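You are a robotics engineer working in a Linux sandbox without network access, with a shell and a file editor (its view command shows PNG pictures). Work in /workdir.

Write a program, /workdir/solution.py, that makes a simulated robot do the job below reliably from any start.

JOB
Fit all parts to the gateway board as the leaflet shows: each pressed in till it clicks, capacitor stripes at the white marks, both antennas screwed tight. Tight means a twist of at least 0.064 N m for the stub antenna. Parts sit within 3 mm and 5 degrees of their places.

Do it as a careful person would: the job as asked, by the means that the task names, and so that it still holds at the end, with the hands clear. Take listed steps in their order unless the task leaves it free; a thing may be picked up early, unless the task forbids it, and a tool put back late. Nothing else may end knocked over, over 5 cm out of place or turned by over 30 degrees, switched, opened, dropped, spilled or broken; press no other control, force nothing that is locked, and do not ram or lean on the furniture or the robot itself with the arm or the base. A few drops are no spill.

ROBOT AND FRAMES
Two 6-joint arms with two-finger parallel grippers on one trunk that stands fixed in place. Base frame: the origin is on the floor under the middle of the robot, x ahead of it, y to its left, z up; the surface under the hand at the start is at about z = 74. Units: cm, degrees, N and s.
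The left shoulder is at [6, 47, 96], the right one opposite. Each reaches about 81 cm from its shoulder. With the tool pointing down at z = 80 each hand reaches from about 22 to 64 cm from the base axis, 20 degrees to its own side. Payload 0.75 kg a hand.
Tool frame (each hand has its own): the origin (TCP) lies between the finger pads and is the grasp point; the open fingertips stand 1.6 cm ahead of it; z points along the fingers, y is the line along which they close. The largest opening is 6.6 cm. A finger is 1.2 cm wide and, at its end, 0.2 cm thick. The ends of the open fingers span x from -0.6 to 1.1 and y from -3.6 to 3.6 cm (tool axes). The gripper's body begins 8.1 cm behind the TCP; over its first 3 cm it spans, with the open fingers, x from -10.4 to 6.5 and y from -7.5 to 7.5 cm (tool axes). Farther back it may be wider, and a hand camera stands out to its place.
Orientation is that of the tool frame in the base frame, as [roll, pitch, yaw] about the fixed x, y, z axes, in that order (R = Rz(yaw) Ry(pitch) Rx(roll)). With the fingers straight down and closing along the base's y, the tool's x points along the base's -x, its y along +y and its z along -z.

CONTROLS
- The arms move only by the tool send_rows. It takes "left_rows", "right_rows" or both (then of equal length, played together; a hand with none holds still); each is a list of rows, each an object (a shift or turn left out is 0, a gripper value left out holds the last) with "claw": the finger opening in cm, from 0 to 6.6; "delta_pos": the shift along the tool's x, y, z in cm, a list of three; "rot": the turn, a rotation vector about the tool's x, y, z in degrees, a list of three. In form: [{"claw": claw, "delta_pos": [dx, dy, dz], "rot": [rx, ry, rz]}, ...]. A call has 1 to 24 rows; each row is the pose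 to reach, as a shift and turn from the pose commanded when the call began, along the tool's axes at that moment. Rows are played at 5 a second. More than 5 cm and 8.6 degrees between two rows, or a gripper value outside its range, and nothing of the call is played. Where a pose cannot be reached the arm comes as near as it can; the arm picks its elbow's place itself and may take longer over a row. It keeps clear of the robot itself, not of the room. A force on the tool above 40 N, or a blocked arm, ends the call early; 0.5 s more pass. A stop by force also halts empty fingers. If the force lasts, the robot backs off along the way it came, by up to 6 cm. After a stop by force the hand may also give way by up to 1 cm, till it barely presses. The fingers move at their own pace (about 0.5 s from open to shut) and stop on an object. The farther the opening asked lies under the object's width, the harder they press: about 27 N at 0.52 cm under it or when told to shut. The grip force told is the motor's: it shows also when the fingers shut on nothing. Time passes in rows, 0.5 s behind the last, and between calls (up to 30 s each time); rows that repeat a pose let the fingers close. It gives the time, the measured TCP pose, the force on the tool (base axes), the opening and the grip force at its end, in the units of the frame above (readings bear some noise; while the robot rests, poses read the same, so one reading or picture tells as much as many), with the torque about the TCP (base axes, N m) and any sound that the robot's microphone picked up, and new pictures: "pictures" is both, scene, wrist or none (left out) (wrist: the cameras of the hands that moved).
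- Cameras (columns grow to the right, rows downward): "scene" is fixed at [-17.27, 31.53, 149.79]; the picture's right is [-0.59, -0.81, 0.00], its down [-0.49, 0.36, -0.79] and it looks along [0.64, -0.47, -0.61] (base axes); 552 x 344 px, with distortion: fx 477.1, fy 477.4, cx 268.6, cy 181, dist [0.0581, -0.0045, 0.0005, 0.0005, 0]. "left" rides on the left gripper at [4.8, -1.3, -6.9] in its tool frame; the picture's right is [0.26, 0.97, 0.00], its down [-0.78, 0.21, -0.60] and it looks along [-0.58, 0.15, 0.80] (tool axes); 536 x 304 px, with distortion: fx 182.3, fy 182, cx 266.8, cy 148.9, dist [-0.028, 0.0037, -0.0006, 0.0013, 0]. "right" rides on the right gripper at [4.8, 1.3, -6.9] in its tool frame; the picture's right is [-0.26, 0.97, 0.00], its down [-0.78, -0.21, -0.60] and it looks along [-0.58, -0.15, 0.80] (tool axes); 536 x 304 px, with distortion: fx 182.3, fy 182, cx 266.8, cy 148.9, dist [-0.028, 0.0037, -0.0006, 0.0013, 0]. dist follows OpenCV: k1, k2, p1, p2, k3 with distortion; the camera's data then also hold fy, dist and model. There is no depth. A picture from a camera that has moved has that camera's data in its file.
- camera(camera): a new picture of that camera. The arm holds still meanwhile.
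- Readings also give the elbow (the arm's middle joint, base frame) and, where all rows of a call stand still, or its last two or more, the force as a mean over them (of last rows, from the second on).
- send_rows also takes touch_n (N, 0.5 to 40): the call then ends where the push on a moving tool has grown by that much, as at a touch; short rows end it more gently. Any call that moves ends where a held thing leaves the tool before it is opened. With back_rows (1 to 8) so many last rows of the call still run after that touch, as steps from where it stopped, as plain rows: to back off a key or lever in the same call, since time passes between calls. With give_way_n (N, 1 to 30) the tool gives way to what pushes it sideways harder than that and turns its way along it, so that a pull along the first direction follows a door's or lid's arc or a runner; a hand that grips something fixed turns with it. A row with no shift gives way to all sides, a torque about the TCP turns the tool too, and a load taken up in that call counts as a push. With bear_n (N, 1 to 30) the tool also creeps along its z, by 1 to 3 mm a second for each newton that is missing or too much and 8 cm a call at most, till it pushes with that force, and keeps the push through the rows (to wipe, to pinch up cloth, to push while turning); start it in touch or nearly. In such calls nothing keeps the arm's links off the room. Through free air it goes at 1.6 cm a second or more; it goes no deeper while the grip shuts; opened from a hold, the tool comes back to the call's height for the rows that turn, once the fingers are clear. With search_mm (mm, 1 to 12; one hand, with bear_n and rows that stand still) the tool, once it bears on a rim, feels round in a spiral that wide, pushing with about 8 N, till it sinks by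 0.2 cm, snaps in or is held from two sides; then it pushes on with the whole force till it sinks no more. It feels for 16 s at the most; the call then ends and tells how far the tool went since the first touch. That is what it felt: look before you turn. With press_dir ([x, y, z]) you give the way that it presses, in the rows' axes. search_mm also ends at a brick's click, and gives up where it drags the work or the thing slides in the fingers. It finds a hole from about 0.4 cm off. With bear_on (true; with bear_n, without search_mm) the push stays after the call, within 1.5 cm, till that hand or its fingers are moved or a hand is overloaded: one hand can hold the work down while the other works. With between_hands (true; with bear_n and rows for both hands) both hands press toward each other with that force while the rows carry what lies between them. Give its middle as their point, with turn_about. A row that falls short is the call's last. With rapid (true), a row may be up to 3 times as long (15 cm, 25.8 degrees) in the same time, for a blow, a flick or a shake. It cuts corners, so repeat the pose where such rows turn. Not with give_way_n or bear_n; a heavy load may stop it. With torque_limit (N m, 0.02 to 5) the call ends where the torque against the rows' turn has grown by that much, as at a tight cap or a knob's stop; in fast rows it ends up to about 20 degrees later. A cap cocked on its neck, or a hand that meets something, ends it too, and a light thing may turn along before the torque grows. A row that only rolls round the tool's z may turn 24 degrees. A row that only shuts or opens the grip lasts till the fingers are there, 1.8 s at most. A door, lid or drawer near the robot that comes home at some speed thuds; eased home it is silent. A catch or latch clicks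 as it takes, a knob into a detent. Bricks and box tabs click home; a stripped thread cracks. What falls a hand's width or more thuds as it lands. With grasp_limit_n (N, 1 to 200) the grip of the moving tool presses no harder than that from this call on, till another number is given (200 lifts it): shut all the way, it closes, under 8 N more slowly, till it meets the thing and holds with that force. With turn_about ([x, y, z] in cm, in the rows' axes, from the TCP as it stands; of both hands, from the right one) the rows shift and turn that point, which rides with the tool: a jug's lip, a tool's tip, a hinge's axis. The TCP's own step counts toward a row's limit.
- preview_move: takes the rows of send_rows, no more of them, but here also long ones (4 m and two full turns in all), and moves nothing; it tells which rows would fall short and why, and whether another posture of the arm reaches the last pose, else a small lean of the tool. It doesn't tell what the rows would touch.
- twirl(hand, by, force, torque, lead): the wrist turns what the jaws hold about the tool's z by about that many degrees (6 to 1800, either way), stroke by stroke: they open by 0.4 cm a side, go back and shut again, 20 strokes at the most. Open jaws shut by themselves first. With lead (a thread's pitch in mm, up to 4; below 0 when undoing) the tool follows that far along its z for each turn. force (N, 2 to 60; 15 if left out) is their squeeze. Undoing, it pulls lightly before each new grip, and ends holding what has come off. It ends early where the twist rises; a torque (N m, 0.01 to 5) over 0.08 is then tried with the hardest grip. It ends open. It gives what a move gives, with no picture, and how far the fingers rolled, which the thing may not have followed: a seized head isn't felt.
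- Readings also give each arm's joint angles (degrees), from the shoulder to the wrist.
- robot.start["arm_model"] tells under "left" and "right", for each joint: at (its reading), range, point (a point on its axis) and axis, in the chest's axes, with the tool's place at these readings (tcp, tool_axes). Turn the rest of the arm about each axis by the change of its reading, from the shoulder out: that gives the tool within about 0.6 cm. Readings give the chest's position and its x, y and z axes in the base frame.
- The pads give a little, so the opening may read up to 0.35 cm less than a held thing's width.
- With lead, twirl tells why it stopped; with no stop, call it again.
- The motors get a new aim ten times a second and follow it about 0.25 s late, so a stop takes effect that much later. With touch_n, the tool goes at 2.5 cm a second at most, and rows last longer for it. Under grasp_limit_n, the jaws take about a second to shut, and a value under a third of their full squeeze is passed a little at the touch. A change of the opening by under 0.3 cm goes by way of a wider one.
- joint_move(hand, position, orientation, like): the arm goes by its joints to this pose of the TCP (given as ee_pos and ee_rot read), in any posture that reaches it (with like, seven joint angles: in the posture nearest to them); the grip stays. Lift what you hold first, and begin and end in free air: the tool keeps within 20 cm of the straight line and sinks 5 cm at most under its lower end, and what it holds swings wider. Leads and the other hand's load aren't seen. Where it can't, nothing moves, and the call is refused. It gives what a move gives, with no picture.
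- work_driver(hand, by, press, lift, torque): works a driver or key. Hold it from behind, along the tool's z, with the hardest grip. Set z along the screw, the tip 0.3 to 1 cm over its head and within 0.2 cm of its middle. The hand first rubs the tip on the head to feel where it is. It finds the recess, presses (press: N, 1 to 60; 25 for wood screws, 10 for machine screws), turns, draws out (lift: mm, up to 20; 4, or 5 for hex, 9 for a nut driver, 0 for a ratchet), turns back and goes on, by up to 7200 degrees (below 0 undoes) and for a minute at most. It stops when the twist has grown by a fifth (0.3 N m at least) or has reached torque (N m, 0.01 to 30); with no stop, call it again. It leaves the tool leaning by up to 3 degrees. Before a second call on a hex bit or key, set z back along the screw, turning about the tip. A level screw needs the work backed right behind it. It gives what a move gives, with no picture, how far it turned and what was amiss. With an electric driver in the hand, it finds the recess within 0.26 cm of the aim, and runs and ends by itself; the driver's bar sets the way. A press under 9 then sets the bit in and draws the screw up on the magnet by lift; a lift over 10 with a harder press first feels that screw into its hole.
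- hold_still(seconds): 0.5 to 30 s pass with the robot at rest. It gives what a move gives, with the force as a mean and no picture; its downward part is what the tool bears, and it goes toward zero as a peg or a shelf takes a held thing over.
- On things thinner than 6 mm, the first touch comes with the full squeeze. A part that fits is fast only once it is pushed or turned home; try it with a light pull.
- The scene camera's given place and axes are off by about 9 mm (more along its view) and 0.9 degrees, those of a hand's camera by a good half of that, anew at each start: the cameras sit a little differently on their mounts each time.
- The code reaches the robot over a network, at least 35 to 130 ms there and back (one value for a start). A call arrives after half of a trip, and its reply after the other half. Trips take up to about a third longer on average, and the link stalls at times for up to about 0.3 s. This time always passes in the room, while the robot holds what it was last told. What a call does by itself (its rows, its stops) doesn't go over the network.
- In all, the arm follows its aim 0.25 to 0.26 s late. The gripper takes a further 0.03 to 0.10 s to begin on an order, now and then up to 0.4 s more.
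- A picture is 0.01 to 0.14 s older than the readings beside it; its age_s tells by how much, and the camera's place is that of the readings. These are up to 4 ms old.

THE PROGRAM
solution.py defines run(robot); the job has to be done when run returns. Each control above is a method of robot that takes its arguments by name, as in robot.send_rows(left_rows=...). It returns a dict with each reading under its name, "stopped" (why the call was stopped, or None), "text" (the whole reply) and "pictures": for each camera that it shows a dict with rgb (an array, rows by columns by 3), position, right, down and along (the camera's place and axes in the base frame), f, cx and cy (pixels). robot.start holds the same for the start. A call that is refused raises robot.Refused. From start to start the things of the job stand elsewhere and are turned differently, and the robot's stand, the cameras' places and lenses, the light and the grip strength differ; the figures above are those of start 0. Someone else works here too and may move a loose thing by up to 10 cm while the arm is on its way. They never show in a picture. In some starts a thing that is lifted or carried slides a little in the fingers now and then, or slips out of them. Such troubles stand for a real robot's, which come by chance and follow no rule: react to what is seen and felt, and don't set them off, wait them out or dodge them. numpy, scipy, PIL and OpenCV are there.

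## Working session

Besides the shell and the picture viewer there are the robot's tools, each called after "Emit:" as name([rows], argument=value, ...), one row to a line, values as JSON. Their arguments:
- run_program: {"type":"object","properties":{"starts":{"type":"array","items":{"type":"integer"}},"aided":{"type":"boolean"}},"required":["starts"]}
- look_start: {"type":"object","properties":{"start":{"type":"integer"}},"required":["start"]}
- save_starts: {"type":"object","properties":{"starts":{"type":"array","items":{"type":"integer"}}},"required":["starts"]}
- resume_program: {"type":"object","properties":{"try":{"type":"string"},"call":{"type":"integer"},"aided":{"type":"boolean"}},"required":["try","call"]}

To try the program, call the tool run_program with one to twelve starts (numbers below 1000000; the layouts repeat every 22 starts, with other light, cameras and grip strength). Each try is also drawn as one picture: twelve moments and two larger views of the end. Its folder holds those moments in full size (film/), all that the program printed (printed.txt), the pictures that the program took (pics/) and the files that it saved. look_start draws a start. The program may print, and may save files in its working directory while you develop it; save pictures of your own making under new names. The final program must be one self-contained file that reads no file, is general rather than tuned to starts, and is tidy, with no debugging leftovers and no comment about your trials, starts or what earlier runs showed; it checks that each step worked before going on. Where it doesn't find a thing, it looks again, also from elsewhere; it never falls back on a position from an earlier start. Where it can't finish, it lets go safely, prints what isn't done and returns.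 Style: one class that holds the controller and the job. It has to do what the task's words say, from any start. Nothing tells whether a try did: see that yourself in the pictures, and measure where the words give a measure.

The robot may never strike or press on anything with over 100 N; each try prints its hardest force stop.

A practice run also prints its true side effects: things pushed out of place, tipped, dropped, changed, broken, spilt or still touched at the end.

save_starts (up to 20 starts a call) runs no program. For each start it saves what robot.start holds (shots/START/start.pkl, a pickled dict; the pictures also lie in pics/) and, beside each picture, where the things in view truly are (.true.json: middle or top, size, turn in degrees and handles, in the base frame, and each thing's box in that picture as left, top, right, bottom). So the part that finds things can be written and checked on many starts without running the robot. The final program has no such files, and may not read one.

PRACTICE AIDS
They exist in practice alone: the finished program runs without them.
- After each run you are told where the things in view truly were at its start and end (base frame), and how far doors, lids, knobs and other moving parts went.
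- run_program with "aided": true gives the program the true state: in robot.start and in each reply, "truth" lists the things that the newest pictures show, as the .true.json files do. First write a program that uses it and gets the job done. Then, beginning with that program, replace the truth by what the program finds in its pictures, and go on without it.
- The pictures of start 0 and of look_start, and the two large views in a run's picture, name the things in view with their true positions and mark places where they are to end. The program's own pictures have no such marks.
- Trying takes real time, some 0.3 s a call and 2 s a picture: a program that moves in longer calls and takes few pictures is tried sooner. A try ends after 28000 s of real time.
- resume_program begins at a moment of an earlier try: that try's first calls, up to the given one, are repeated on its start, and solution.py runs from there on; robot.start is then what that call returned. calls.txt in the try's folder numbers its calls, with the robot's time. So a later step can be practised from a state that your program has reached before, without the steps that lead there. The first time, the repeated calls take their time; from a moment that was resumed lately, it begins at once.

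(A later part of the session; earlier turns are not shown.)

```bash
cd /workdir; cat src/a_geo* src/b_model* src/b_parts*
```

```text
"""Fits all parts to the gateway board in the order of the leaflet. Units: cm, degrees, N, s."""
import contextlib
import itertools
import re
from types import SimpleNamespace as Record

import cv2
import numpy as np
from scipy.spatial import ConvexHull
from scipy.spatial.transform import Rotation

Trouble = RuntimeError

# ---------------------------------------------------------------- geometry

HANDS = ("left", "right")
EX, EY, EZ = np.eye(3)
DOWN = np.diag([-1.0, 1.0, -1.0])


CROSS = np.cross(np.eye(3), np.eye(3)[:, None]).reshape(3, 9)


def turn(vector):
    """Rotation matrices of rotation vectors in degrees."""
    v = np.radians(vector)
    angle = np.sqrt((v * v).sum(-1) + 1e-20)[..., None, None]
    k = (v @ CROSS).reshape(v.shape[:-1] + (3, 3)) / angle
    return np.eye(3) + np.sin(angle) * k + (1 - np.cos(angle)) * (k @ k)


def about(axis, degrees):
    return turn(np.asarray(degrees, float)[..., None] * axis)


def turn_vector(matrix):
    return Rotation.from_matrix(matrix.reshape(-1, 3, 3)).as_rotvec(degrees=True).reshape(matrix.shape[:-1])


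def angle_of(matrix):
    return np.degrees(np.arccos(np.clip((np.trace(matrix, axis1=-2, axis2=-1) - 1) / 2, -1, 1)))


def unit(v):
    return v / np.maximum(np.linalg.norm(v, axis=-1, keepdims=True), 1e-9)


def slant(directions):
    """By how many degrees directions lean from straight down."""
    return np.degrees(np.arccos(np.clip(-directions[..., 2], -1, 1)))


def pose(position=(0, 0, 0), rotation=np.eye(3)):
    """Homogeneous transforms; the leading axes of the arguments broadcast."""
    position, rotation = np.asarray(position, float), np.asarray(rotation, float)
    t = np.zeros(np.broadcast_shapes(position.shape[:-1], rotation.shape[:-2]) + (4, 4))
    t[..., :3, :3], t[..., :3, 3], t[..., 3, 3] = rotation, position, 1
    return t


def inverse(t):
    back = np.swapaxes(t[..., :3, :3], -1, -2)
    return pose(-(back @ t[..., :3, 3:])[..., 0], back)


def apply(t, points):
    return np.asarray(points, float) @ np.swapaxes(t[..., :3, :3], -1, -2) + (
        t[:3, 3] if t.ndim == 2 else t[..., None, :3, 3])


def nudged(t, step):
    """The pose shifted by step[:3] and turned about its own origin by step[3:], in the outer axes."""
    step = np.asarray(step, float)
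    return pose(t[..., :3, 3] + step[..., :3], turn(step[..., 3:]) @ t[..., :3, :3])


def shifted(t, shift):
    return pose(t[..., :3, 3] + shift, t[..., :3, :3])


def difference(a, b):
    """The step that nudges pose b onto pose a."""
    return np.concatenate([a[..., :3, 3] - b[..., :3, 3], turn_vector(a[..., :3, :3] @ b[..., :3, :3].swapaxes(-1, -2))], -1)


def along_lines(lines, spacing):
    """Points spread over line segments, and the segments' directions there."""
    points, directions = [], []
    for a, b in np.asarray(lines, float):
        n = max(1, round(np.linalg.norm(b - a) / spacing))
        points.append(a + np.outer((np.arange(n) + 0.5) / n, b - a))
        directions.append(np.tile(unit(b - a), (n, 1)))
    return np.concatenate(points), np.concatenate(directions)


def best_of(score, spread, rounds, count, rng):
    """Cross-entropy search about zero for the parameters with the highest score."""
    mean, cov = np.zeros(len(spread)), np.diag(np.square(spread))
    best, top = mean, -np.inf
    for _ in range(rounds):
        trial = mean + rng.standard_normal((count, len(spread))) @ np.linalg.cholesky(cov).T
        trial[0] = best
        value = score(trial)
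        elite = trial[np.argsort(-value)[:max(8, count // 10)]]
        best, top = elite[0], value.max()
        cov = 0.3 * cov + 0.7 * (elite - mean).T @ (elite - mean) / len(elite)
        mean = elite.mean(0)
    return best, top


def least_errors(errors, x, rounds=6):
    """Gauss-Newton fit; errors takes a stack of parameter sets, and large errors count less in later rounds."""
    for i in range(rounds):
        values = errors(x + 1e-4 * np.eye(len(x) + 1, len(x), -1))
        slopes = (values[1:] - values[0]) / 1e-4
        weighted = slopes / np.sqrt(1 + (i > 1) * (values[0] / 2) ** 2)
        x = x - np.linalg.solve(weighted @ slopes.T, weighted @ values[0])
    return x


# ---------------------------------------------------------------- cameras

def project(lens, points):
    """Pixels of points given in the camera's frame."""
    fx, fy, cx, cy, k1, k2, p1, p2, k3 = lens
    depth = np.maximum(points[..., 2], 0.3)
    x, y = np.clip(points[..., 0] / depth, -3, 3), np.clip(points[..., 1] / depth, -3, 3)
    r2 = x * x + y * y
    gain = 1 + r2 * (k1 + r2 * (k2 + r2 * k3))
    return np.stack([fx * (x * gain + 2 * p1 * x * y + p2 * (r2 + 2 * x * x)) + cx,
                     fy * (y * gain + p1 * (r2 + 2 * y * y) + 2 * p2 * x * y) + cy], -1)


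def sight_lines(lens, pixels):
    """Directions in the camera's frame that these pixels look along."""
    matrix = np.array([[lens[0], 0, lens[2]], [0, lens[1], lens[3]], [0, 0, 1]])
    flat = cv2.undistortPoints(np.asarray(pixels, float).reshape(-1, 1, 2), matrix, np.array(lens[4:]))
    return np.c_[flat[:, 0], np.ones(len(flat))]


def lens_of(picture):
    return (picture["f"], picture.get("fy", picture["f"]), picture["cx"], picture["cy"],
            *picture.get("dist", (0.0,) * 5))


def sample(image, pixels):
    """The image's values at fractional pixels."""
    flat = np.asarray(pixels, np.float32).reshape(-1, 2)
    grid = np.resize(flat, (len(flat) // 1024 + 1, 1024, 2))
    values = cv2.remap(image, grid, None, cv2.INTER_LINEAR, borderMode=cv2.BORDER_REPLICATE)
    return values.reshape(-1, *image.shape[2:])[:len(flat)].reshape(pixels.shape[:-1] + image.shape[2:])


def in_picture(image, pixels, margin=3):
    return ((pixels > margin) & (pixels < np.array(image.shape[1::-1]) - 1 - margin)).all(-1)


def line_normals(lens, points, directions):
    """Pixels of points on lines (camera frame) and the lines' normals in the picture."""
    pixels = project(lens, points)
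    ahead = unit(project(lens, points + 0.01 * directions) - pixels)
    return pixels, np.stack([ahead[..., 1], -ahead[..., 0]], -1)


def peak(response, offsets):
    """Where each row of the response is highest, to a fraction of a step, and how high."""
    i = np.clip(response.argmax(1), 1, len(offsets) - 2)
    a, b, c = (response[np.arange(len(i)), i + k] for k in (-1, 0, 1))
    inside = (b >= a) & (b >= c)
    fraction = np.clip(0.5 * (a - c) / np.minimum(a - 2 * b + c, -1e-6), -0.5, 0.5)
    return offsets[i] + fraction * (offsets[1] - offsets[0]), np.where(inside, b, 0)


def across(image, pixels, normals, offsets):
    return sample(image, pixels[:, None] + offsets[:, None] * normals[:, None])


def find_steps(image, pixels, normals, reach):
    """Offsets along the normals of the strongest rise of a one-channel image, and its size."""
    offsets = np.arange(-reach, reach + 0.01, 0.5)
    rise = across(image, pixels, normals, offsets + 1.0) - across(image, pixels, normals, offsets - 1.0)
    return peak(rise, offsets)

# ---------------------------------------------------------------- convex solids

def solid(vertices, material=None):
    """A convex body: its corners, face planes and edges with the two faces that meet there."""
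    vertices = np.asarray(vertices, float)
    hull = ConvexHull(vertices)
    same = np.abs(hull.equations[:, None] - hull.equations).max(2) < 1e-6
    first, face = np.unique(same.argmax(1), return_inverse=True)
    edges = [(*np.delete(corners, k), face[i], face[j])
             for i, corners in enumerate(hull.simplices)
             for k, j in enumerate(hull.neighbors[i]) if face[i] < face[j]]
    edges = np.array(edges)
    return Record(vertices=vertices[hull.vertices], planes=hull.equations[first], lines=vertices[edges[:, :2]],
                  sides=edges[:, 2:], triangles=vertices[hull.simplices], material=material)


def block(x, y, z, material=None):
    """A box; a single number stands for a length centred on zero."""
    x, y, z = ((-s / 2, s / 2) if np.isscalar(s) else s for s in (x, y, z))
    return solid([(a, b, c) for a in x for b in y for c in z], material)


def rod(diameter, z, material=None, at=(0, 0), sides=20):
    """An upright cylinder, or a cone if two diameters are given."""
    a = np.arange(sides) * 2 * np.pi / sides
    return solid([(at[0] + d / 2 * np.cos(t), at[1] + d / 2 * np.sin(t), h)
                  for d, h in zip(np.broadcast_to(diameter, 2), z) for t in a], material)


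def entry(body, origin, rays):
    """After how many ray lengths each ray enters the body; infinite where it misses."""
    slope = rays @ body.planes[:, :3].T
    height = body.planes[:, :3] @ origin + body.planes[:, 3]
    reach = -height / np.where(np.abs(slope) < 1e-9, 1e-9, slope)
    inward = slope < -1e-9
    enter = np.where(inward, reach, 0).max(-1)
    return np.where(enter < np.where(inward, np.inf, reach).min(-1), enter, np.inf)


def nearest_entry(bodies, origin, rays):
    """As entry, for the first of several bodies, each given with its pose."""
    nearest = np.full(rays.shape[:-1], np.inf)
    for body, place in bodies:
        back = inverse(place)
        nearest = np.minimum(nearest, entry(body, apply(back, origin), rays @ back[:3, :3].T))
    return nearest


def outline(body, eye):
    """Which of the body's edges form its outline as seen from this point."""
    facing = body.planes[:, :3] @ eye + body.planes[:, 3] > 0
    return facing[body.sides[:, 0]] != facing[body.sides[:, 1]]


# ---------------------------------------------------------------- the robot

UPPER_ARM, FOREARM, HAND_LENGTH = 30.587, 30.0, 19.975
SHOULDER = {"left": np.array([6.0, 47.0, 96.0]), "right": np.array([6.0, -47.0, 96.0])}
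TOOL_AXES = np.array([[0, 0, 1.0], [0, 1, 0], [-1, 0, 0]])
JOINT_LOW = np.array([-170, -165, 14, -168, -98, -168])
JOINT_HIGH = np.array([170, -8, 155, 168, 120, 168])
JOINT_ZERO = np.array([0, 78.78, 11.2, 0, 0, 0])
JOINT_SIGN = {"left": np.array([-1, 1, 1, -1, 1, -1]), "right": np.ones(6)}
MIRROR = np.diag([1.0, -1.0, 1.0])
CAMERA_AXES = turn([-25.68, -33.365, 100.8])
MOUNT = {"right": pose([4.8, 1.27, -6.95], CAMERA_AXES),
         "left": pose([4.8, -1.27, -6.95], MIRROR @ CAMERA_AXES @ np.diag([-1.0, 1, 1]))}
JOINT_STIFFNESS = np.array([200, 230, 200, 100, 110, 30])  # N m per radian
JOINT_LEVERS = np.array([1, 1, 1, 0.3, 0.4, 0.2])  # roughly, cm at the tool per degree
OPEN = 6.6
PARKED = np.array([0.0, -100.0, 115.0, 0.0, 75.0, 0.0])
TUCKING = np.array([0, 1, 1, 0, 0, 0])
TABLE_HEIGHT = 74.0
# How uncertain an arm is at the start: joint offsets, shift and turn of its base and of its camera.
CALIBRATION_SPREAD = (0.1, 0.4, 0.4, 3.0, 2.0, 3.0, 0.5, 0.5, 0.3, 0.35, 0.35, 0.8) + (0.55,) * 3 + (0.45,) * 3
# How far each joint trails its command: constant, by the weight it bears, by its direction of travel, by both.
LAG_PRIOR = np.array([[0, 0, -0.23, 0], [-0.2, 1.5, -0.07, -0.7], [0.1, 0.4, -0.47, 0.2], [0, 0.55, -0.1, 0],
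                      [0.05, 0.2, -0.03, 0], [0, 0, -0.22, 0]])

# The finger on the tool's +y side, with y counted from its gripping face.
FINGER_EDGES = np.array([[[0.85, 0.236, 1.48], [1.499, 1.634, -1.76]],
                         [[-2.411, 0.632, -4.75], [-0.253, 0.033, 1.17]],
                         [[0.055, 0.0, 1.52], [0.686, 0.01, 1.55]]])
FINGER_SHAPE = (
    [(-0.1, 0, 1.55), (0.8, 0, 1.58), (0.84, 0.2, 1.58), (-0.1, 0.2, 1.55)]
    + [(x, y, -3.5) for x in (-1.96, 1.85) for y in (0.5, 2.39)],
    [(x, y, z) for x, z in ((1.85, -3.5), (2.7, -4.7), (2.95, -5.5), (2.7, -6.3), (1.8, -8.1), (-2.2, -8.1),
                            (-2.96, -6.3), (-1.96, -3.5)) for y in (0.15 - z / 10, 2.6)])
FINGERS = [(solid(np.array(shape) * [1, side, 1]), side) for side in (1, -1) for shape in FINGER_SHAPE]
BRACKET = solid([(x, y, z) for x, z in ((-2, -11.5), (-6.3, -11.5), (-10.4, -9.6), (-11.3, -12), (-2, -14))
                 for y in (-2.3, 2.3)])
RAIL = block(4.4, 15.0, (-11.5, -8.1))
PLINTH = block((-20, 18.5), 160, (0, 85))
COLUMNS = [rod(15, (85, 100), at=shoulder[:2], sides=12) for shoulder in SHOULDER.values()]
# Where in the tool's frame the hand camera has a free sight, between the open fingers.
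SIGHT = {"right": unit(np.array([-0.42, -0.11, 1])), "left": unit(np.array([-0.42, 0.11, 1]))}
# Tool orientations to choose from: a lean in any direction, and any spin about the tool's own axis.
ATTITUDES = np.array([about(EZ, heading) @ about(EY, lean) @ about(EZ, spin - heading) @ DOWN
                      for lean in (0, 12, 24, 36, 48) for heading in range(0, 360 if lean else 1, 30)
                      for spin in range(0, 360, 30)])


def skin(body, spacing):
    """Points spread over a body's surface, its corners among them."""
    points = [body.vertices, along_lines(body.lines, spacing / 2)[0]]
    for a, b, c in body.triangles:
        n = int(2 * max(np.linalg.norm(b - a), np.linalg.norm(c - a)) / spacing) + 1
        s, t = np.mgrid[0:n + 1, 0:n + 1].reshape(2, -1) / n
        points.append((a + np.outer(s, b - a) + np.outer(t, c - a))[s + t <= 1])
    points = np.concatenate(points)
    first = np.unique(np.floor(points / spacing), axis=0, return_index=True)[1]
    return points[np.union1d(first, np.arange(len(body.vertices)))]


def finger_skin():
    fine = skin(FINGERS[0][0], 0.35)
    coarse = np.r_[skin(FINGERS[0][0], 0.8), skin(FINGERS[1][0], 1.3)]
    return np.r_[fine[fine[:, 2] > 0], coarse[coarse[:, 2] <= 0]]


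FINGER_SKIN = finger_skin()
BODY_SKIN = np.r_[skin(BRACKET, 1.8), skin(RAIL, 1.8)]
CAMERA_SKIN = skin(block(1.8, 1.8, (-1.9, 0)), 1.0)


def hand_skin(mount, width):
    """Points on the hand in the tool's frame, and the room that each should keep beyond the fingertips' own."""
    finger = FINGER_SKIN + width / 2 * EY
    points = np.r_[finger, finger @ MIRROR, BODY_SKIN, apply(mount, CAMERA_SKIN)]
    return points, np.clip(0.07 * (0.5 - points[:, 2]), 0, 0.6)


def placed(body, place):
    """A body at a pose, as an obstacle: its face planes and its bounding box."""
    normals, corners = body.planes[:, :3] @ place[:3, :3].T, apply(place, body.vertices)
    return Record(normals=normals.astype(np.float32), low=corners.min(0), high=corners.max(0),
                  heights=(body.planes[:, 3] - normals @ place[:3, 3]).astype(np.float32), body=body, place=place)


def clearance(tools, points, margins, obstacles, limit=2.0):
    """For each tool pose, the least distance (up to the limit) of the points from the table and the obstacles."""
    tools = tools.astype(np.float32)
    spots = tools[:, :3, :3] @ points.T.astype(np.float32) + tools[:, :3, 3:]
    room = np.minimum((spots[:, 2] - TABLE_HEIGHT - margins).min(1), limit)
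    reach = limit + margins.max()
    low, high = spots.min(2) - reach, spots.max(2) + reach
    for obstacle in obstacles:
        close = np.nonzero((low < obstacle.high).all(1) & (high > obstacle.low).all(1))[0]
        if len(close):
            mine = spots[close]
            near = ((mine > (obstacle.low - reach).astype(np.float32)[:, None])
< truncated lines 335-417 >
...EL, -0.02)), block(19.0, 32.0, (TABLE_LEVEL, -2.0))]
TRAYS = [block((-7.62, 10.62), y, (TABLE_LEVEL, TRAY_LEVEL)) for y in ((18.1, 44.9), (-44.9, -18.1))]
# The trays' pockets: middle, extent in x and y, height.
POCKETS = [block((x - a / 2, x + a / 2), (y - b / 2, y + b / 2), (TRAY_LEVEL, TRAY_LEVEL + h)) for x, y, a, b, h in (
    (7.5, -21.3, 2.4, 1.0, 0.75), (7.5, -28.1, 2.2, 1.1, 0.65), (1.5, -21.3, 1.6, 3.0, 1.0),
    (1.5, -34.9, 1.75, 4.5, 1.0), (1.5, -41.7, 1.1, 3.75, 0.85), (-4.5, -21.3, 2.2, 1.1, 0.65),
    (-4.5, -41.7, 2.5, 1.9, 0.85), (7.5, 28.1, 1.75, 3.8, 1.0), (1.5, 28.1, 1.1, 3.75, 0.85),
    (1.5, 21.3, 2.5, 1.9, 0.85), (-4.5, 28.1, 2.4, 1.0, 0.75), (-4.5, 41.7, 2.5, 1.9, 0.85))]
WALLS = [block((46, 60), 200, (TABLE_LEVEL, 90)), block(200, (-80, -64), (TABLE_LEVEL, 90))]
# The leaflet's easel, in a frame at the middle of its foot.
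LEAFLET = solid([(x, y, z) for x, z in ((0, 0), (15.4, 25.2), (22, 0)) for y in (-21.05, 21.05)])
LEAFLET_MARGIN = solid([(x, y, z) for x, z in ((-0.3, 0), (15, 25.2), (23, 0)) for y in (-22.5, 22.5)])
# Printed frames round the sockets: x from, x to, y from, y to.
PRINTED_FRAMES = (
    (5.256, 6.631, 11.203, 12.593), (4.226, 7.243, 4.048, 7.869), (4.317, 7.133, -0.625, 2.212),
    (4.411, 7.040, -7.672, -2.636), (5.229, 6.607, -12.594, -11.190), (-1.719, 1.739, 10.570, 13.063),
    (-1.720, 1.738, 7.194, 9.685), (-1.374, 1.377, 1.494, 6.052), (-1.376, 1.374, -3.870, 0.686),
    (-1.086, 1.075, -8.625, -4.854), (-1.085, 1.072, -13.191, -9.401), (-6.796, -4.625, 10.096, 12.946),
    (-6.801, -4.624, 5.646, 9.262), (-6.795, -4.625, 0.511, 4.864), (-6.696, -4.338, -2.183, -0.990),
    (-6.698, -4.349, -4.736, -3.568), (-6.851, -4.198, -7.935, -5.941), (-6.850, -4.201, -10.496, -8.518),
    (-6.853, -4.197, -13.079, -11.090))
# Sockets: middle, extent in x and y, height.
SOCKETS = {
    "SH1": ((5.75, 5.97), (2.45, 3.2), 0.6), "SH2": ((5.75, 0.79), (2.27, 2.27), 0.6),
    "SH3": ((5.75, -5.16), (2.06, 4.41), 0.6), "U1": ((0, 3.8), (0.6, 4.0), 1.0), "U2": ((0, -1.6), (0.6, 4.0), 1.0),
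    "F1": ((-5.57, -1.6), (2.15, 0.8), 0.85), "F2": ((-5.57, -4.2), (2.15, 0.8), 0.85),
    "J1": ((-5.79, 11.6), (1.32, 2.57), 1.0), "J2": ((-5.79, 7.5), (1.32, 3.34), 1.0),
    "J3": ((-5.79, 2.7), (1.32, 4.1), 1.0), "K1": ((-5.57, -7.0), (2.35, 1.55), 1.0),
    "K2": ((-5.57, -9.6), (2.35, 1.55), 1.0), "K3": ((-5.57, -12.2), (2.35, 1.55), 1.0),
    "C1": ((0, 11.9), (1.4, 0.4), 0.05), "C2": ((0, 8.5), (1.4, 0.4), 0.05),
    "M1": ((0, -6.8), (0.85, 3.5), 0.9), "M2": ((0, -11.37), (0.85, 3.5), 0.9),
    "ANT1": ((5.93, 11.9), (1.0, 1.0), 1.2), "ANT2": ((5.93, -11.9), (1.0, 1.0), 1.2)}
FIXTURES = [block((x - a / 2, x + a / 2), (y - b / 2, y + b / 2), (0, h)) for (x, y), (a, b), h in SOCKETS.values()]
# The plugs' headers have a wall at the back, of this height.
HEADER_WALL = 1.6
FIXTURES += [block((x + 0.5, x + a / 2), (y - b / 2 + 0.1, y + b / 2 - 0.1), (0, HEADER_WALL))
             for (x, y), (a, b), _ in map(SOCKETS.get, ("J1", "J2", "J3"))]
CHIPS = [block(2.0, (y - 1.0, y + 1.0), (0, 0.3)) for (_, y), _, _ in map(SOCKETS.get, ("U1", "U2"))]
BOARD_SPACE = block(18.4, 29.4, (0, 1.5))
HEADERS = block((-6.5, -5.1), (0.6, 12.9), (0, HEADER_WALL))


def frame_lines(x0, x1, y0, y1):
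    corners = np.array([(x0, y0, 0), (x1, y0, 0), (x1, y1, 0), (x0, y1, 0)])
    return np.stack([corners, np.roll(corners, -1, 0)], 1)


PRINT_POINTS = along_lines(np.concatenate([frame_lines(*f) for f in PRINTED_FRAMES]), 0.4)
RIM_POINTS = along_lines(frame_lines(-8.5, 8.5, -14, 14), 0.6)


def grid(xs, ys, z):
    return np.array([(x, y, z) for x in xs for y in ys], float)


def tray_rims(eye):
    """Points on the trays' top edges that stand out against the mat from this point, and their directions."""
    lines = []
    for tray in TRAYS:
        (x0, y0, _), (x1, y1, _) = tray.vertices.min(0), tray.vertices.max(0)
        side_seen = np.array([eye[1] < y0, eye[0] > x1, eye[1] > y1, eye[0] < x0])
        lines.append(frame_lines(x0, x1, y0, y1)[~side_seen] + TRAY_LEVEL * EZ)
    return along_lines(np.concatenate(lines), 1.0)


# ---------------------------------------------------------------- the parts
# Each part's frame has the station's axes when the part is seated, and its origin at the part's lowest end.

# Clouds of each material's colours in (warmth, tint, lightness): the middle, and the spread's triangular root.
COLOURS = (
    ("mat", (-22, -1, 53), (3.6, 0.4, 2.3, -8.1, -0.3, 16.2)),
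    ("mat", (-23, -1, 89), (2.9, 0.0, 1.5, 2.2, -1.6, 15.7)),
    ("mat", (-18, -2, 126), (3.9, 0.0, 1.2, 9.4, -1.4, 10.1)),
    ("tray", (21, 17, 45), (6.9, 2.9, 2.7, -1.7, 5.5, 23.1)),
    ("tray", (19, 16, 92), (3.6, 0.8, 1.8, -8.5, -6.1, 15.0)),
    ("tray", (11, 10, 134), (4.2, 2.4, 1.9, -8.8, -4.7, 9.5)),
    ("orange", (57, 6, 54), (15.1, -2.4, 3.8, 2.9, -4.1, 20.6)),
    ("orange", (58, -8, 108), (20.2, -4.0, 5.6, -15.5, -8.3, 8.8)),
    ("red", (65, 41, 53), (15.1, 6.4, 2.9, 4.5, -12.9, 21.6)),
    ("blue", (-60, -4, 82), (10.7, 1.0, 4.5, 14.8, -23.7, 13.5)),
    ("navy", (-41, 12, 58), (10.7, 0.5, 3.9, 1.3, -6.4, 28.9)),
    ("green", (-10, -34, 39), (7.2, -0.7, 8.4, -2.5, -15.4, 24.5)),
    ("green", (-3, -32, 108), (4.2, 2.9, 10.7, 5.2, 13.6, 13.0)),
    ("white", (2, 1, 111), (3.0, 0.1, 1.4, -1.7, 0.5, 14.0)),
    ("white", (2, 0, 142), (2.7, 0.3, 1.2, -1.1, -1.8, 12.2)),
    ("black", (-2, 3, -1), (6.1, 1.5, 2.2, -0.3, 5.6, 27.8)),
    ("gold", (32, -11, 73), (11.6, -2.3, 2.9, -3.8, -10.6, 38.8)),
    ("purple", (-12, 38, 58), (8.0, 0.0, 11.0, 0.0, 0.0, 30.0)))
MAT_COLOUR = np.array([0.85, 1.0, 1.12])
PLAIN = list(dict.fromkeys(name for name, _, _ in COLOURS))
# How much a colour speaks for a material, where that is not the usual: for its own colour and against all others.
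LIKENESS = {
    "white": dict(navy=-1), "black": dict(green=-0.6), "green": dict(black=-0.2, gold=0.3), "purple": dict(navy=0.3),
    "navy": dict(blue=0.3, black=0, purple=0.3, white=-0.5), "blue": dict(navy=0.3, white=0), "red": dict(white=0, orange=0),
    "orange": dict(gold=0.3, red=0.3, white=-0.2), "gold": dict(white=0.2, black=0.1, green=0.3, orange=0, mat=-0.4, tray=-0.4),
    "pale": dict(white=1, mat=-0.3, tray=-0.3, navy=-1), "mirror": dict(white=0.2, mat=0, tray=0, navy=-0.7),
    "disc": dict(white=0.8, mat=0.2, tray=0.2, gold=0.5, black=0.2, navy=-1), "fin": dict(black=1, mat=-0.4, tray=-0.4),
    "shade": dict(black=0.4, gold=0.3, orange=0.1, mat=-0.1, tray=-0.1), "print": dict(white=1, black=0.5),
    "hole": dict(green=0.8, gold=1.2, black=1.5), "screw": dict(green=0.8, white=1.5, gold=1, black=1, mat=0.5, tray=0.5),
    "pin": dict(white=1, mat=0, tray=0, navy=0, black=0, green=0)}
MATERIALS = list(dict.fromkeys(PLAIN + list(LIKENESS)))
EVIDENCE = np.array([[LIKENESS.get(material, {}).get(seen, 1 if seen == material else -1 if k < 2 else -0.4)
                      for material in MATERIALS] + [0] for k, seen in enumerate(PLAIN)], np.float32)
# Details that show as small dark (-1) or bright (1) spots, and how much that counts.
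SPOTS = {"print": (-1, 1.0), "hole": (-1, 0.7), "screw": (1, 0.7), "pin": (1, 3.0)}


def even_directions(count):
    height, around = 1 - (2 * np.arange(count) + 1) / count, np.arange(count) * np.pi * (3 - np.sqrt(5))
    return np.c_[np.sqrt(1 - height ** 2)[:, None] * np.c_[np.cos(around), np.sin(around)], height]


DIRECTIONS = even_directions(150)


def first_piece(pieces, origin, rays):
    """The number of the piece that each ray meets first (-1 for none), and after how many ray lengths."""
    depths = np.array([entry(piece, origin, rays) for piece in pieces])
    return np.where(np.isfinite(depths.min(0)), depths.argmin(0), -1), depths.min(0)


def surface_samples(pieces, count):
    """Points over the pieces, with the area that each stands for and the directions it is seen from."""
    rng = np.random.default_rng(0)
    sides = [np.cross(*(piece.triangles[:, i] - piece.triangles[:, 0] for i in (1, 2))) / 2 for piece in pieces]
    areas = [np.linalg.norm(side, axis=1) for side in sides]
    shares = np.array([area.sum() ** 0.75 for area in areas])
    points, normals, materials = [], [], []
    for piece, area, n in zip(pieces, areas, np.ceil(count * shares / shares.sum()).astype(int)):
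        corners = piece.triangles[np.searchsorted(np.cumsum(area), (np.arange(n) + 0.5) / n * area.sum())]
        s, t = np.sqrt((np.arange(n) * 0.7549 + rng.random()) % 1), (np.arange(n) * 0.5698 + rng.random()) % 1
        spots = (np.c_[1 - s, s * (1 - t), s * t][..., None] * corners).sum(1)
        face = (spots @ piece.planes[:, :3].T + piece.planes[:, 3]).argmax(1)
        points.append(spots)
        normals.append(piece.planes[face, :3] * area.sum() / max(n, 1))
        materials += [MATERIALS.index(piece.material)] * n
    points, normals = np.concatenate(points), np.concatenate(normals)
    seen = np.array([first_piece(pieces, 100 * d, points - 100 * d)[1] > 0.9999 for d in DIRECTIONS])
    facing = DIRECTIONS @ unit(normals).T > 0
    kept = (seen & facing).any(0)
    palette, layers = np.unique(np.array(materials)[kept], return_inverse=True)
    return Record(points=points[kept], normals=normals[kept], palette=palette, layers=layers, seen=(seen | ~facing)[:, kept])


def edge_samples(pieces):
    """Points along the pieces' edges, with their directions, the normals of the two faces and the piece's number."""
    rows = []
    for number, piece in enumerate(pieces):
        if np.sort(np.ptp(piece.vertices, axis=0))[1] > 0.2:
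            for line, sides in zip(piece.lines, piece.sides):
                if np.linalg.norm(line[1] - line[0]) > 0.14:
                    rows += [(*found, piece.planes[sides, :3], number) for found in zip(*along_lines([line], 0.25))]
    return Record(**dict(zip(("points", "directions", "normals", "pieces"), map(np.array, zip(*rows)))))


def resting(corners, middle, up):
    """The pose in which a body lies on a level floor with this direction up and its middle over the origin."""
    up = unit(np.array(up, float))
    axis = unit(np.cross(up, EZ)) if abs(up[2]) < 1 else EX
    return pose(-((corners - middle) @ up).min() * EZ, about(axis, slant(-up))) @ pose(-middle)


def model(name, sockets, colour, pieces, bulk, symmetry, ups, seat, cylinder=False):
    """A kind of part: its visible pieces, the plain bodies that enclose it and how often it repeats in a turn."""
    corners = np.concatenate([piece.vertices for piece in pieces])
    return Record(name=name, sockets=sockets, colour=colour, pieces=pieces, bulk=bulk, hull=solid(corners),
                  rests=np.array([resting(corners, bulk[0].vertices.mean(0), up) for up in ups]),
                  height=corners[:, 2].max(), area=np.sort(np.ptp(bulk[0].vertices, axis=0))[::2].prod(),
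                  symmetry=about(EZ, np.arange(0, 360, 360 // symmetry)),
                  materials=np.array([MATERIALS.index(piece.material) for piece in pieces] + [-1]),
                  samples=surface_samples(pieces, 260), edges=edge_samples(pieces), seat=np.array(seat),
                  cylinder=cylinder, grasps=None)


def shield_can(name, socket, x, y):
    pieces = [block(x - 0.02, y - 0.02, (0, 1.19), "mirror"), block(x - 0.02, y - 0.02, (1.19, 1.2), "white")]
    return model(name, [socket], "white", pieces, [block(x, y, (0, 1.2))], 4 if x == y else 2, [EZ, -EZ], (0, 0, 0))


def heat_sink():
    fins = [block(2.58, y, (0.22, 2.0), "black") for y in ((-1.22, -1.12), (1.12, 1.22))] + [block(2.5, 2.24, (0.22, 1.96), "fin")]
    return model("heat sink", ["U1", "U2"], "black", [block(2.58, 4.37, (0, 0.22), "black")] + fins,
                 [block(2.6, 2.46, (0, 2.0)), block(2.6, 4.4, (0, 0.25))], 2, [EZ, EX, -EZ], (0, 0, 0.07))


def fuse(colour, socket):
    pieces = [block(1.78, 0.38, (0.65, 1.72), colour), block(1.88, 0.48, (1.72, 1.88), colour)]
    pieces += [block(x, 0.06, (0, 0.65), "pale") for x in ((-0.72, -0.2), (0.2, 0.72))]
    return model(colour + " fuse", [socket], colour, pieces, [block(1.85, 0.5, (0.65, 1.9)), block(1.44, 0.08, (0, 0.65))], 2, [(0, 1, 0.055)], (0, 0, 0.2))


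def terminal_plug(ways, socket):
    bulk = [block((-0.66, 0.69), 0.762 * ways - 0.03, (0.9, 2.49), "green"), block((-0.25, 0.65), 0.762 * ways - 0.2, (0, 0.9), "green")]
    pieces = list(bulk)
    for y in 0.762 * (np.arange(ways) - (ways - 1) / 2):
        pieces += [block((-0.67, -0.66), (y - 0.22, y + 0.22), (1.28, 1.8), "hole"),
                   rod(0.45, (2.49, 2.5), "screw", (0.1, y), 8)]
    return model("%d-way plug" % ways, [socket], "green", pieces, bulk, 1, [EZ, EX, -EX, EY, -EY, -EZ], (-0.28, 0, 0.08))


def relay():
    pieces = [block(2.3, 1.5, (1.08, 3.35), "orange"), block(2.24, 1.44, (0.82, 1.08), "shade")]
    pieces += [block(x, (y - 0.03, y + 0.03), (0, 0.8), "shade") for x in ((-0.85, -0.3), (0.3, 0.85)) for y in (-0.4, 0.4)]
    return model("relay", ["K1", "K2", "K3"], "orange", pieces, [block(2.4, 1.6, (0.8, 3.4)), block(1.7, 0.88, (0, 0.8))], 2, [EZ, EX, EY, -EZ], (-0.05, 0, 0.18))


def capacitor():
    body = solid(np.r_[rod(2.14, (0.65, 3.52)).vertices, rod(2.04, (0.6, 3.57)).vertices], "navy")
    arc = np.radians(np.linspace(-24, 24, 4))
    stripe = solid([(-r * np.cos(a), r * np.sin(a), z) for a in arc for r in (0.86, 1.09) for z in (0.62, 3.575)], "pale")
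    pieces = [body, stripe, rod(1.6, (3.57, 3.58), "disc")] + [rod(0.17, (0, 0.6), "pin", (x, 0), 5) for x in (-0.5, 0.5)]
    return model("capacitor", ["C1", "C2"], "navy", pieces, [rod(2.18, (0.6, 3.6)), block(1.15, 0.15, (0, 0.6))], 1,
                 [*about(EZ, np.arange(0, 360, 30)) @ EX, -EZ], (0, 0, -0.55), True)


def radio_card(colour, socket, key):
    pieces = [block(1.1, 3.37, (0.7, 3.49), "white"), block(0.95, 3.1, (3.49, 3.5), colour)]
    pieces += [block(0.16, y, (0, 0.7), "gold") for y in ((-1.4, key - 0.25), (key + 0.25, 1.4))]
    pieces += [block((-0.56, -0.55), 1.9, (1.35, 2.0), "print"), block((-0.56, -0.55), 2.3, (2.35, 2.8), "print")]
    return model(colour + " radio card", [socket], "white", pieces, [block(1.16, 3.4, (0.7, 3.5)), block(0.16, 2.8, (0, 0.7))], 1, [-EX, EX, EY, -EY, -EZ], (0, 0, 0.2))


def antenna():
    pieces = [rod((1.15, 1.0), (1.0, 5.7), "black", sides=12), rod(1.4, (0, 1.0), "black", sides=12)]
    bulk = [rod(1.13, (1.3, 3.3), sides=12), pieces[1], rod(1.13, (1.0, 5.8), sides=12)]
    return model("antenna", ["ANT1", "ANT2"], "black", pieces, bulk, 12, [EZ, (1, 0, 0.05)], (0, 0, 0.5), True)


# The leaflet's steps, in order.
STEPS = ([shield_can("medium can", "SH1", 2.9, 3.7), shield_can("small can", "SH2", 2.7, 2.7),
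          shield_can("long can", "SH3", 2.5, 4.9)], [heat_sink()], [fuse("red", "F1"), fuse("blue", "F2")],
         [terminal_plug(3, "J1"), terminal_plug(4, "J2"), terminal_plug(5, "J3")], [relay()], [capacitor()],
         [radio_card("orange", "M1", 0.5), radio_card("purple", "M2", -0.5)], [antenna()])
MODELS = [kind for step in STEPS for kind in step]
```

```bash
cd /workdir; sed -n 145,240p src/b_model.py; cat src/e_plan.py
```

```text
    reach = limit + margins.max()
    low, high = spots.min(2) - reach, spots.max(2) + reach
    for obstacle in obstacles:
        close = np.nonzero((low < obstacle.high).all(1) & (high > obstacle.low).all(1))[0]
        if len(close):
            mine = spots[close]
            near = ((mine > (obstacle.low - reach).astype(np.float32)[:, None])
                    & (mine < (obstacle.high + reach).astype(np.float32)[:, None])).all(1)
            owner, index = np.nonzero(near)
            distance = (obstacle.normals @ mine[owner, :, index].T + obstacle.heights[:, None]).max(0)
            np.minimum.at(room, close[owner], distance - margins[index])
    return room


def forward(hand, q):
    """The tool's pose at these joint angles."""
    upper = about(EZ, q[..., 0]) @ about(EY, q[..., 1])
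    fore = upper @ about(EY, q[..., 2])
    wrist = fore @ about(EX, q[..., 3]) @ about(EY, q[..., 4]) @ about(EX, q[..., 5])
    tip = SHOULDER[hand] + UPPER_ARM * upper[..., 0] + FOREARM * fore[..., 0] + HAND_LENGTH * wrist[..., 0]
    return pose(tip, wrist @ TOOL_AXES)


def base_pose(hand, step):
    """The transform that shifts a whole arm and turns it about its shoulder."""
    return nudged(pose(SHOULDER[hand]), step) @ pose(-SHOULDER[hand])


def wrapped(degrees):
    return (degrees + 180) % 360 - 180


def postures(hand, tool):
    """The two sets of joint angles (wrist bent down, wrist bent up) for a tool pose; NaN beyond reach."""
    wrist = tool[..., :3, 3] - HAND_LENGTH * tool[..., :3, 2] - SHOULDER[hand]
    cosine = ((wrist ** 2).sum(-1) - UPPER_ARM ** 2 - FOREARM ** 2) / (2 * UPPER_ARM * FOREARM)
    elbow = np.arccos(np.where(np.abs(cosine) <= 1, cosine, np.nan))
    lift = (-np.arctan2(wrist[..., 2], np.hypot(wrist[..., 0], wrist[..., 1]))
            - np.arctan2(FOREARM * np.sin(elbow), UPPER_ARM + FOREARM * cosine))
    swing = np.arctan2(wrist[..., 1], wrist[..., 0])
    fore = about(EZ, np.degrees(swing)) @ about(EY, np.degrees(lift + elbow))
    m = np.swapaxes(fore, -1, -2) @ tool[..., :3, :3] @ TOOL_AXES.T
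    q = np.degrees(np.stack([swing, lift, elbow, np.arctan2(m[..., 1, 0], -m[..., 2, 0]),
                             np.arccos(np.clip(m[..., 0, 0], -1, 1)), np.arctan2(m[..., 0, 1], m[..., 0, 2])], -1))
    return np.stack([q, wrapped(q * [1, 1, 1, 1, -1, 1] + [0, 0, 0, 180, 0, 180])], -2)


def joints_near(hand, tool, like):
    """The joint angles for a tool pose that continue the given ones."""
    both = like + wrapped(postures(hand, tool) - like)
    return both[np.argmin(np.abs(both - like).sum(1))]


def joint_room(q):
    """How many degrees the joints keep from their ends, from a straight wrist and from the robot's body; negative if unusable."""
    angles = np.radians(np.stack([q[..., 1], q[..., 1] + q[..., 2]], -1))
    ahead = np.cos(angles) @ (UPPER_ARM, FOREARM) * np.cos(np.radians(q[..., 0]))
    body = 4 * (ahead - 0.7 * np.sin(angles) @ (UPPER_ARM, FOREARM) - 5.8)
    room = np.minimum(np.minimum(q - JOINT_LOW, JOINT_HIGH - q).min(-1), np.minimum(np.abs(q[..., 4]) - 10, body))
    return np.nan_to_num(room, nan=-90)


def joint_steps(hand, a, b):
    """Joint readings from a (left out) to b, each no more than a row from the last."""
    tools = forward(hand, np.linspace(a, b, 21))
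    shifts, turns = np.linalg.norm(difference(tools[1:], tools[:-1]).reshape(-1, 2, 3), axis=2).max(0) * 20
    return list(np.linspace(a, b, int(max(shifts / 4.2, turns / 7.8, np.abs(b - a).max() / 11)) + 2)[1:])


def lag_terms(q, direction):
    """Per joint: 1, a measure of the weight's lever on it, and its direction of travel, and the product of these."""
    lift, slope = np.radians([q[1], q[1] + q[2]])
    hand = forward("right", q * [0, 1, 1, 1, 1, 1])[:3, 2]
    fore = np.cos(slope) + 0.3 * hand[0]
    roll = np.radians(q[3])
    lever = [0, 0.65 * np.cos(lift) + 0.55 * fore, fore, -hand[1] * np.cos(slope),
             hand[0] * np.cos(roll) + hand[1] * np.sin(roll) * np.sin(slope), 0]
    return np.stack([np.ones(6), lever, direction, np.abs(lever) * direction], 1)


def fingers_at(tool, width):
    return [(body, tool @ pose(side * width / 2 * EY)) for body, side in FINGERS]


# ---------------------------------------------------------------- the station
# Its frame: origin in the middle of the board's surface, x away from the robot, y to the left.

TABLE_LEVEL, TRAY_LEVEL = -2.6, -2.12
BOARD = block(17.0, 28.0, (-0.16, 0))
CARRIER = [block(18.4, 29.4, (TABLE_LEVEL, -0.02)), block(19.0, 32.0, (TABLE_LEVEL, -2.0))]
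TRAYS = [block((-7.62, 10.62), y, (TABLE_LEVEL, TRAY_LEVEL)) for y in ((18.1, 44.9), (-44.9, -18.1))]
# The trays' pockets: middle, extent in x and y, height.
POCKETS = [block((x - a / 2, x + a / 2), (y - b / 2, y + b / 2), (TRAY_LEVEL, TRAY_LEVEL + h)) for x, y, a, b, h in (
    (7.5, -21.3, 2.4, 1.0, 0.75), (7.5, -28.1, 2.2, 1.1, 0.65), (1.5, -21.3, 1.6, 3.0, 1.0),
    (1.5, -34.9, 1.75, 4.5, 1.0), (1.5, -41.7, 1.1, 3.75, 0.85), (-4.5, -21.3, 2.2, 1.1, 0.65),
    (-4.5, -41.7, 2.5, 1.9, 0.85), (7.5, 28.1, 1.75, 3.8, 1.0), (1.5, 28.1, 1.1, 3.75, 0.85),


# ---------------------------------------------------------------- ways to hold a part

FINGERTIP = np.array([0.37, 0, 1.55])
# Points on a finger's gripping face, counted from the fingertip, and the area that each stands for.
PAD = np.array([(x * (0.48 + 0.25 * back) - 0.08 * back, 0, -back) for back in np.arange(0.05, 1.6, 0.15)
                for x in np.linspace(-0.86, 0.86, 7)])
PAD_AREA = 0.021 * (1 - 0.5 * PAD[:, 2]) * np.exp(PAD[:, 2] / 1.2)
TIP_SKIN = FINGER_SKIN[FINGER_SKIN[:, 2] > -1]
# The point between the pads with which an antenna is turned, and its height and width at the nut and at the rod.
STROKE_GRIP = np.array([0.33, 0, 1.15])
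ANTENNA_GRIPS = ((0.55, 1.3), (2.2, 1.0))
STROKE_OPENING, STROKE_STEP = 2.4, 8
THREAD_TURNS = 2.9
# By how much the twist must grow (N m) for an antenna to count as tight.
TIGHT_TWIST = 0.1
# What it costs to lay a part down and take it up anew, against the cost of an awkward grasp.
REGRASP_TOLL = 7
# And what it costs on top of that to stand it on its narrow foot.
TOPPLE_TOLL = 8
# Sideways shifts that help a pressed part slide down the bevel of its socket.
WIGGLE = 0.08 * np.array([EX, -EX, EY, -EY, 0 * EZ])
# Offsets at which a socket may truly lie from where it is seen, and how likely each is.
OFFSETS = grid(*[np.linspace(-0.36, 0.36, 19)] * 2, 0)
OFFSET_ODDS = (1 + np.square(OFFSETS).sum(1) / 0.03) ** -2.5
TIME_LIMIT = 4500


def catches(misses):
    """How likely a part finds its socket if it is set down this far off."""
    return 0.8 * np.exp(-np.square(misses[..., :2]).sum(-1) / 0.016)


def grasps_of(kind):
    """The ways to hold a part: each has the tool's axes, a width, and rated places for the tool (part's frame)."""
    if kind.grasps is None:
        kind.grasps = []
        for heading in range(0, 360, 15 if kind.cylinder else 90):
            spin = about(EZ, heading)
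            low, high = (pick(kind.bulk[0].vertices @ spin, 0) for pick in (np.min, np.max))
            middle, half = (low + high) / 2, (high - low) / 2
            half[0] = 0.3 if kind.cylinder else half[0]
            spans = [np.arange(-int(reach / 0.12), int(reach / 0.12) + 1) * 0.12 for reach in half[::2] + 0.6]
            tips = np.array([(u, 0, z) for u in spans[0] for z in spans[1]])
            for lean in range(-180, 180, 15 if kind.cylinder else 10):
                axes = about(EY, lean) @ DOWN
                spots = tips[:, None] + PAD @ axes.T
                weights = np.clip((half[::2] - np.abs(spots[..., ::2])) / 0.1, 0, 1).prod(2) * PAD_AREA
                area = weights.sum(1) + 1e-6
                centre = (weights[..., None] * spots).sum(1) / area[:, None]
                cost = (8 * np.maximum(1 - area / min(0.8, half[0] * 1.6), 0) ** 2 + 0.6 * np.abs(centre[:, 2])
                        + (30 if kind.cylinder else 7) * np.abs(centre[:, 0]) + 5 * np.maximum(np.abs(tips[:, 2]) - half[2] + 0.2, 0))
                good = np.nonzero((area > 0.09) & (cost < 9))[0]
                kind.grasps.append(Record(axes=spin @ axes, width=2 * half[1], cost=cost[good],
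                                          places=(middle + tips[good] - axes @ FINGERTIP) @ spin.T))
    return kind.grasps


def tip_costs(grasp, place, obstacles, floor_gap):
    """For each place of a grasp, how badly the fingertips lack room round a part that has this pose."""
    tools = place @ pose(grasp.places, grasp.axes)
    tips = TIP_SKIN + (grasp.width / 2 + 0.25) * EY
    room = clearance(tools, np.r_[tips, tips @ MIRROR], np.zeros(2 * len(tips)), obstacles, 0.4)
    return np.where(room < floor_gap, np.inf, 12 * (0.4 - room) ** 2 + 2 * (0.4 - room))


def askew_cost(kind, holds):
    """How unsure holds are that need not be square to a part: by their skew and by the pads' share on its body."""
    body, closing = kind.bulk[0], holds[:, :3, 1]
    squareness = closing @ body.planes[:, :3].T
    face = body.planes[squareness.argmax(1)]
    spots = apply(holds, FINGERTIP + PAD) @ body.planes[:, :3].T + body.planes[:, 3]
    reach = -spots / np.where(np.abs(squareness) < 1e-6, 1e-6, squareness)[:, None]
    chords = (np.where(squareness[:, None] > -1e-6, reach, np.inf).min(2)
              - np.where(squareness[:, None] > -1e-6, -np.inf, reach).max(2))
    width = np.ptp(face[:, :3] @ body.vertices.T, axis=1)[:, None]
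    area = (np.clip(4 * (chords / width - 0.6), 0, 1) * PAD_AREA).sum(1)
    off_middle = (inverse(holds) @ np.r_[body.vertices.mean(0), 1])[:, :3] - FINGERTIP + 0.4 * EZ
    return ((slant(-squareness.max(1)[:, None] * EZ) / 18) ** 2 + 25 * np.maximum(1 - area / 0.7, 0) ** 2
            + 2 * np.linalg.norm(off_middle[:, ::2], axis=1) + 3 * closing[:, 2] ** 2)


def way_in(tool):
    """The direction nearest to straight up in which open fingers slide off what lies between them."""
    return unit(EZ - tool[2, 1] * tool[:3, 1])


def cheapest_route(costs, goals, toll):
    """The carries (hand, grasp, from, to) from placement 0 to a goal; costs holds [hand, placement, grasp]."""
    onward = np.where(goals, 0, np.inf)
    levels = []
    for _ in range(4):
        ends = costs + onward[:, None]
        totals = costs + ends.min(1, keepdims=True)
        levels.append((totals, ends))
        onward = np.where(goals, np.inf, totals.min((0, 2)) + toll)
        onward[0] = np.inf
    best = [totals[:, 0].min() for totals, _ in levels]
    if np.isinf(min(best)):
        return None
    route, at = [], 0
    for totals, ends in levels[np.argmin(best)::-1]:
        hand, grasp = np.unravel_index(totals[:, at].argmin(), totals[:, at].shape)
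        route.append((hand, grasp, at, ends[hand, :, grasp].argmin()))
        at = route[-1][3]
    return route
```

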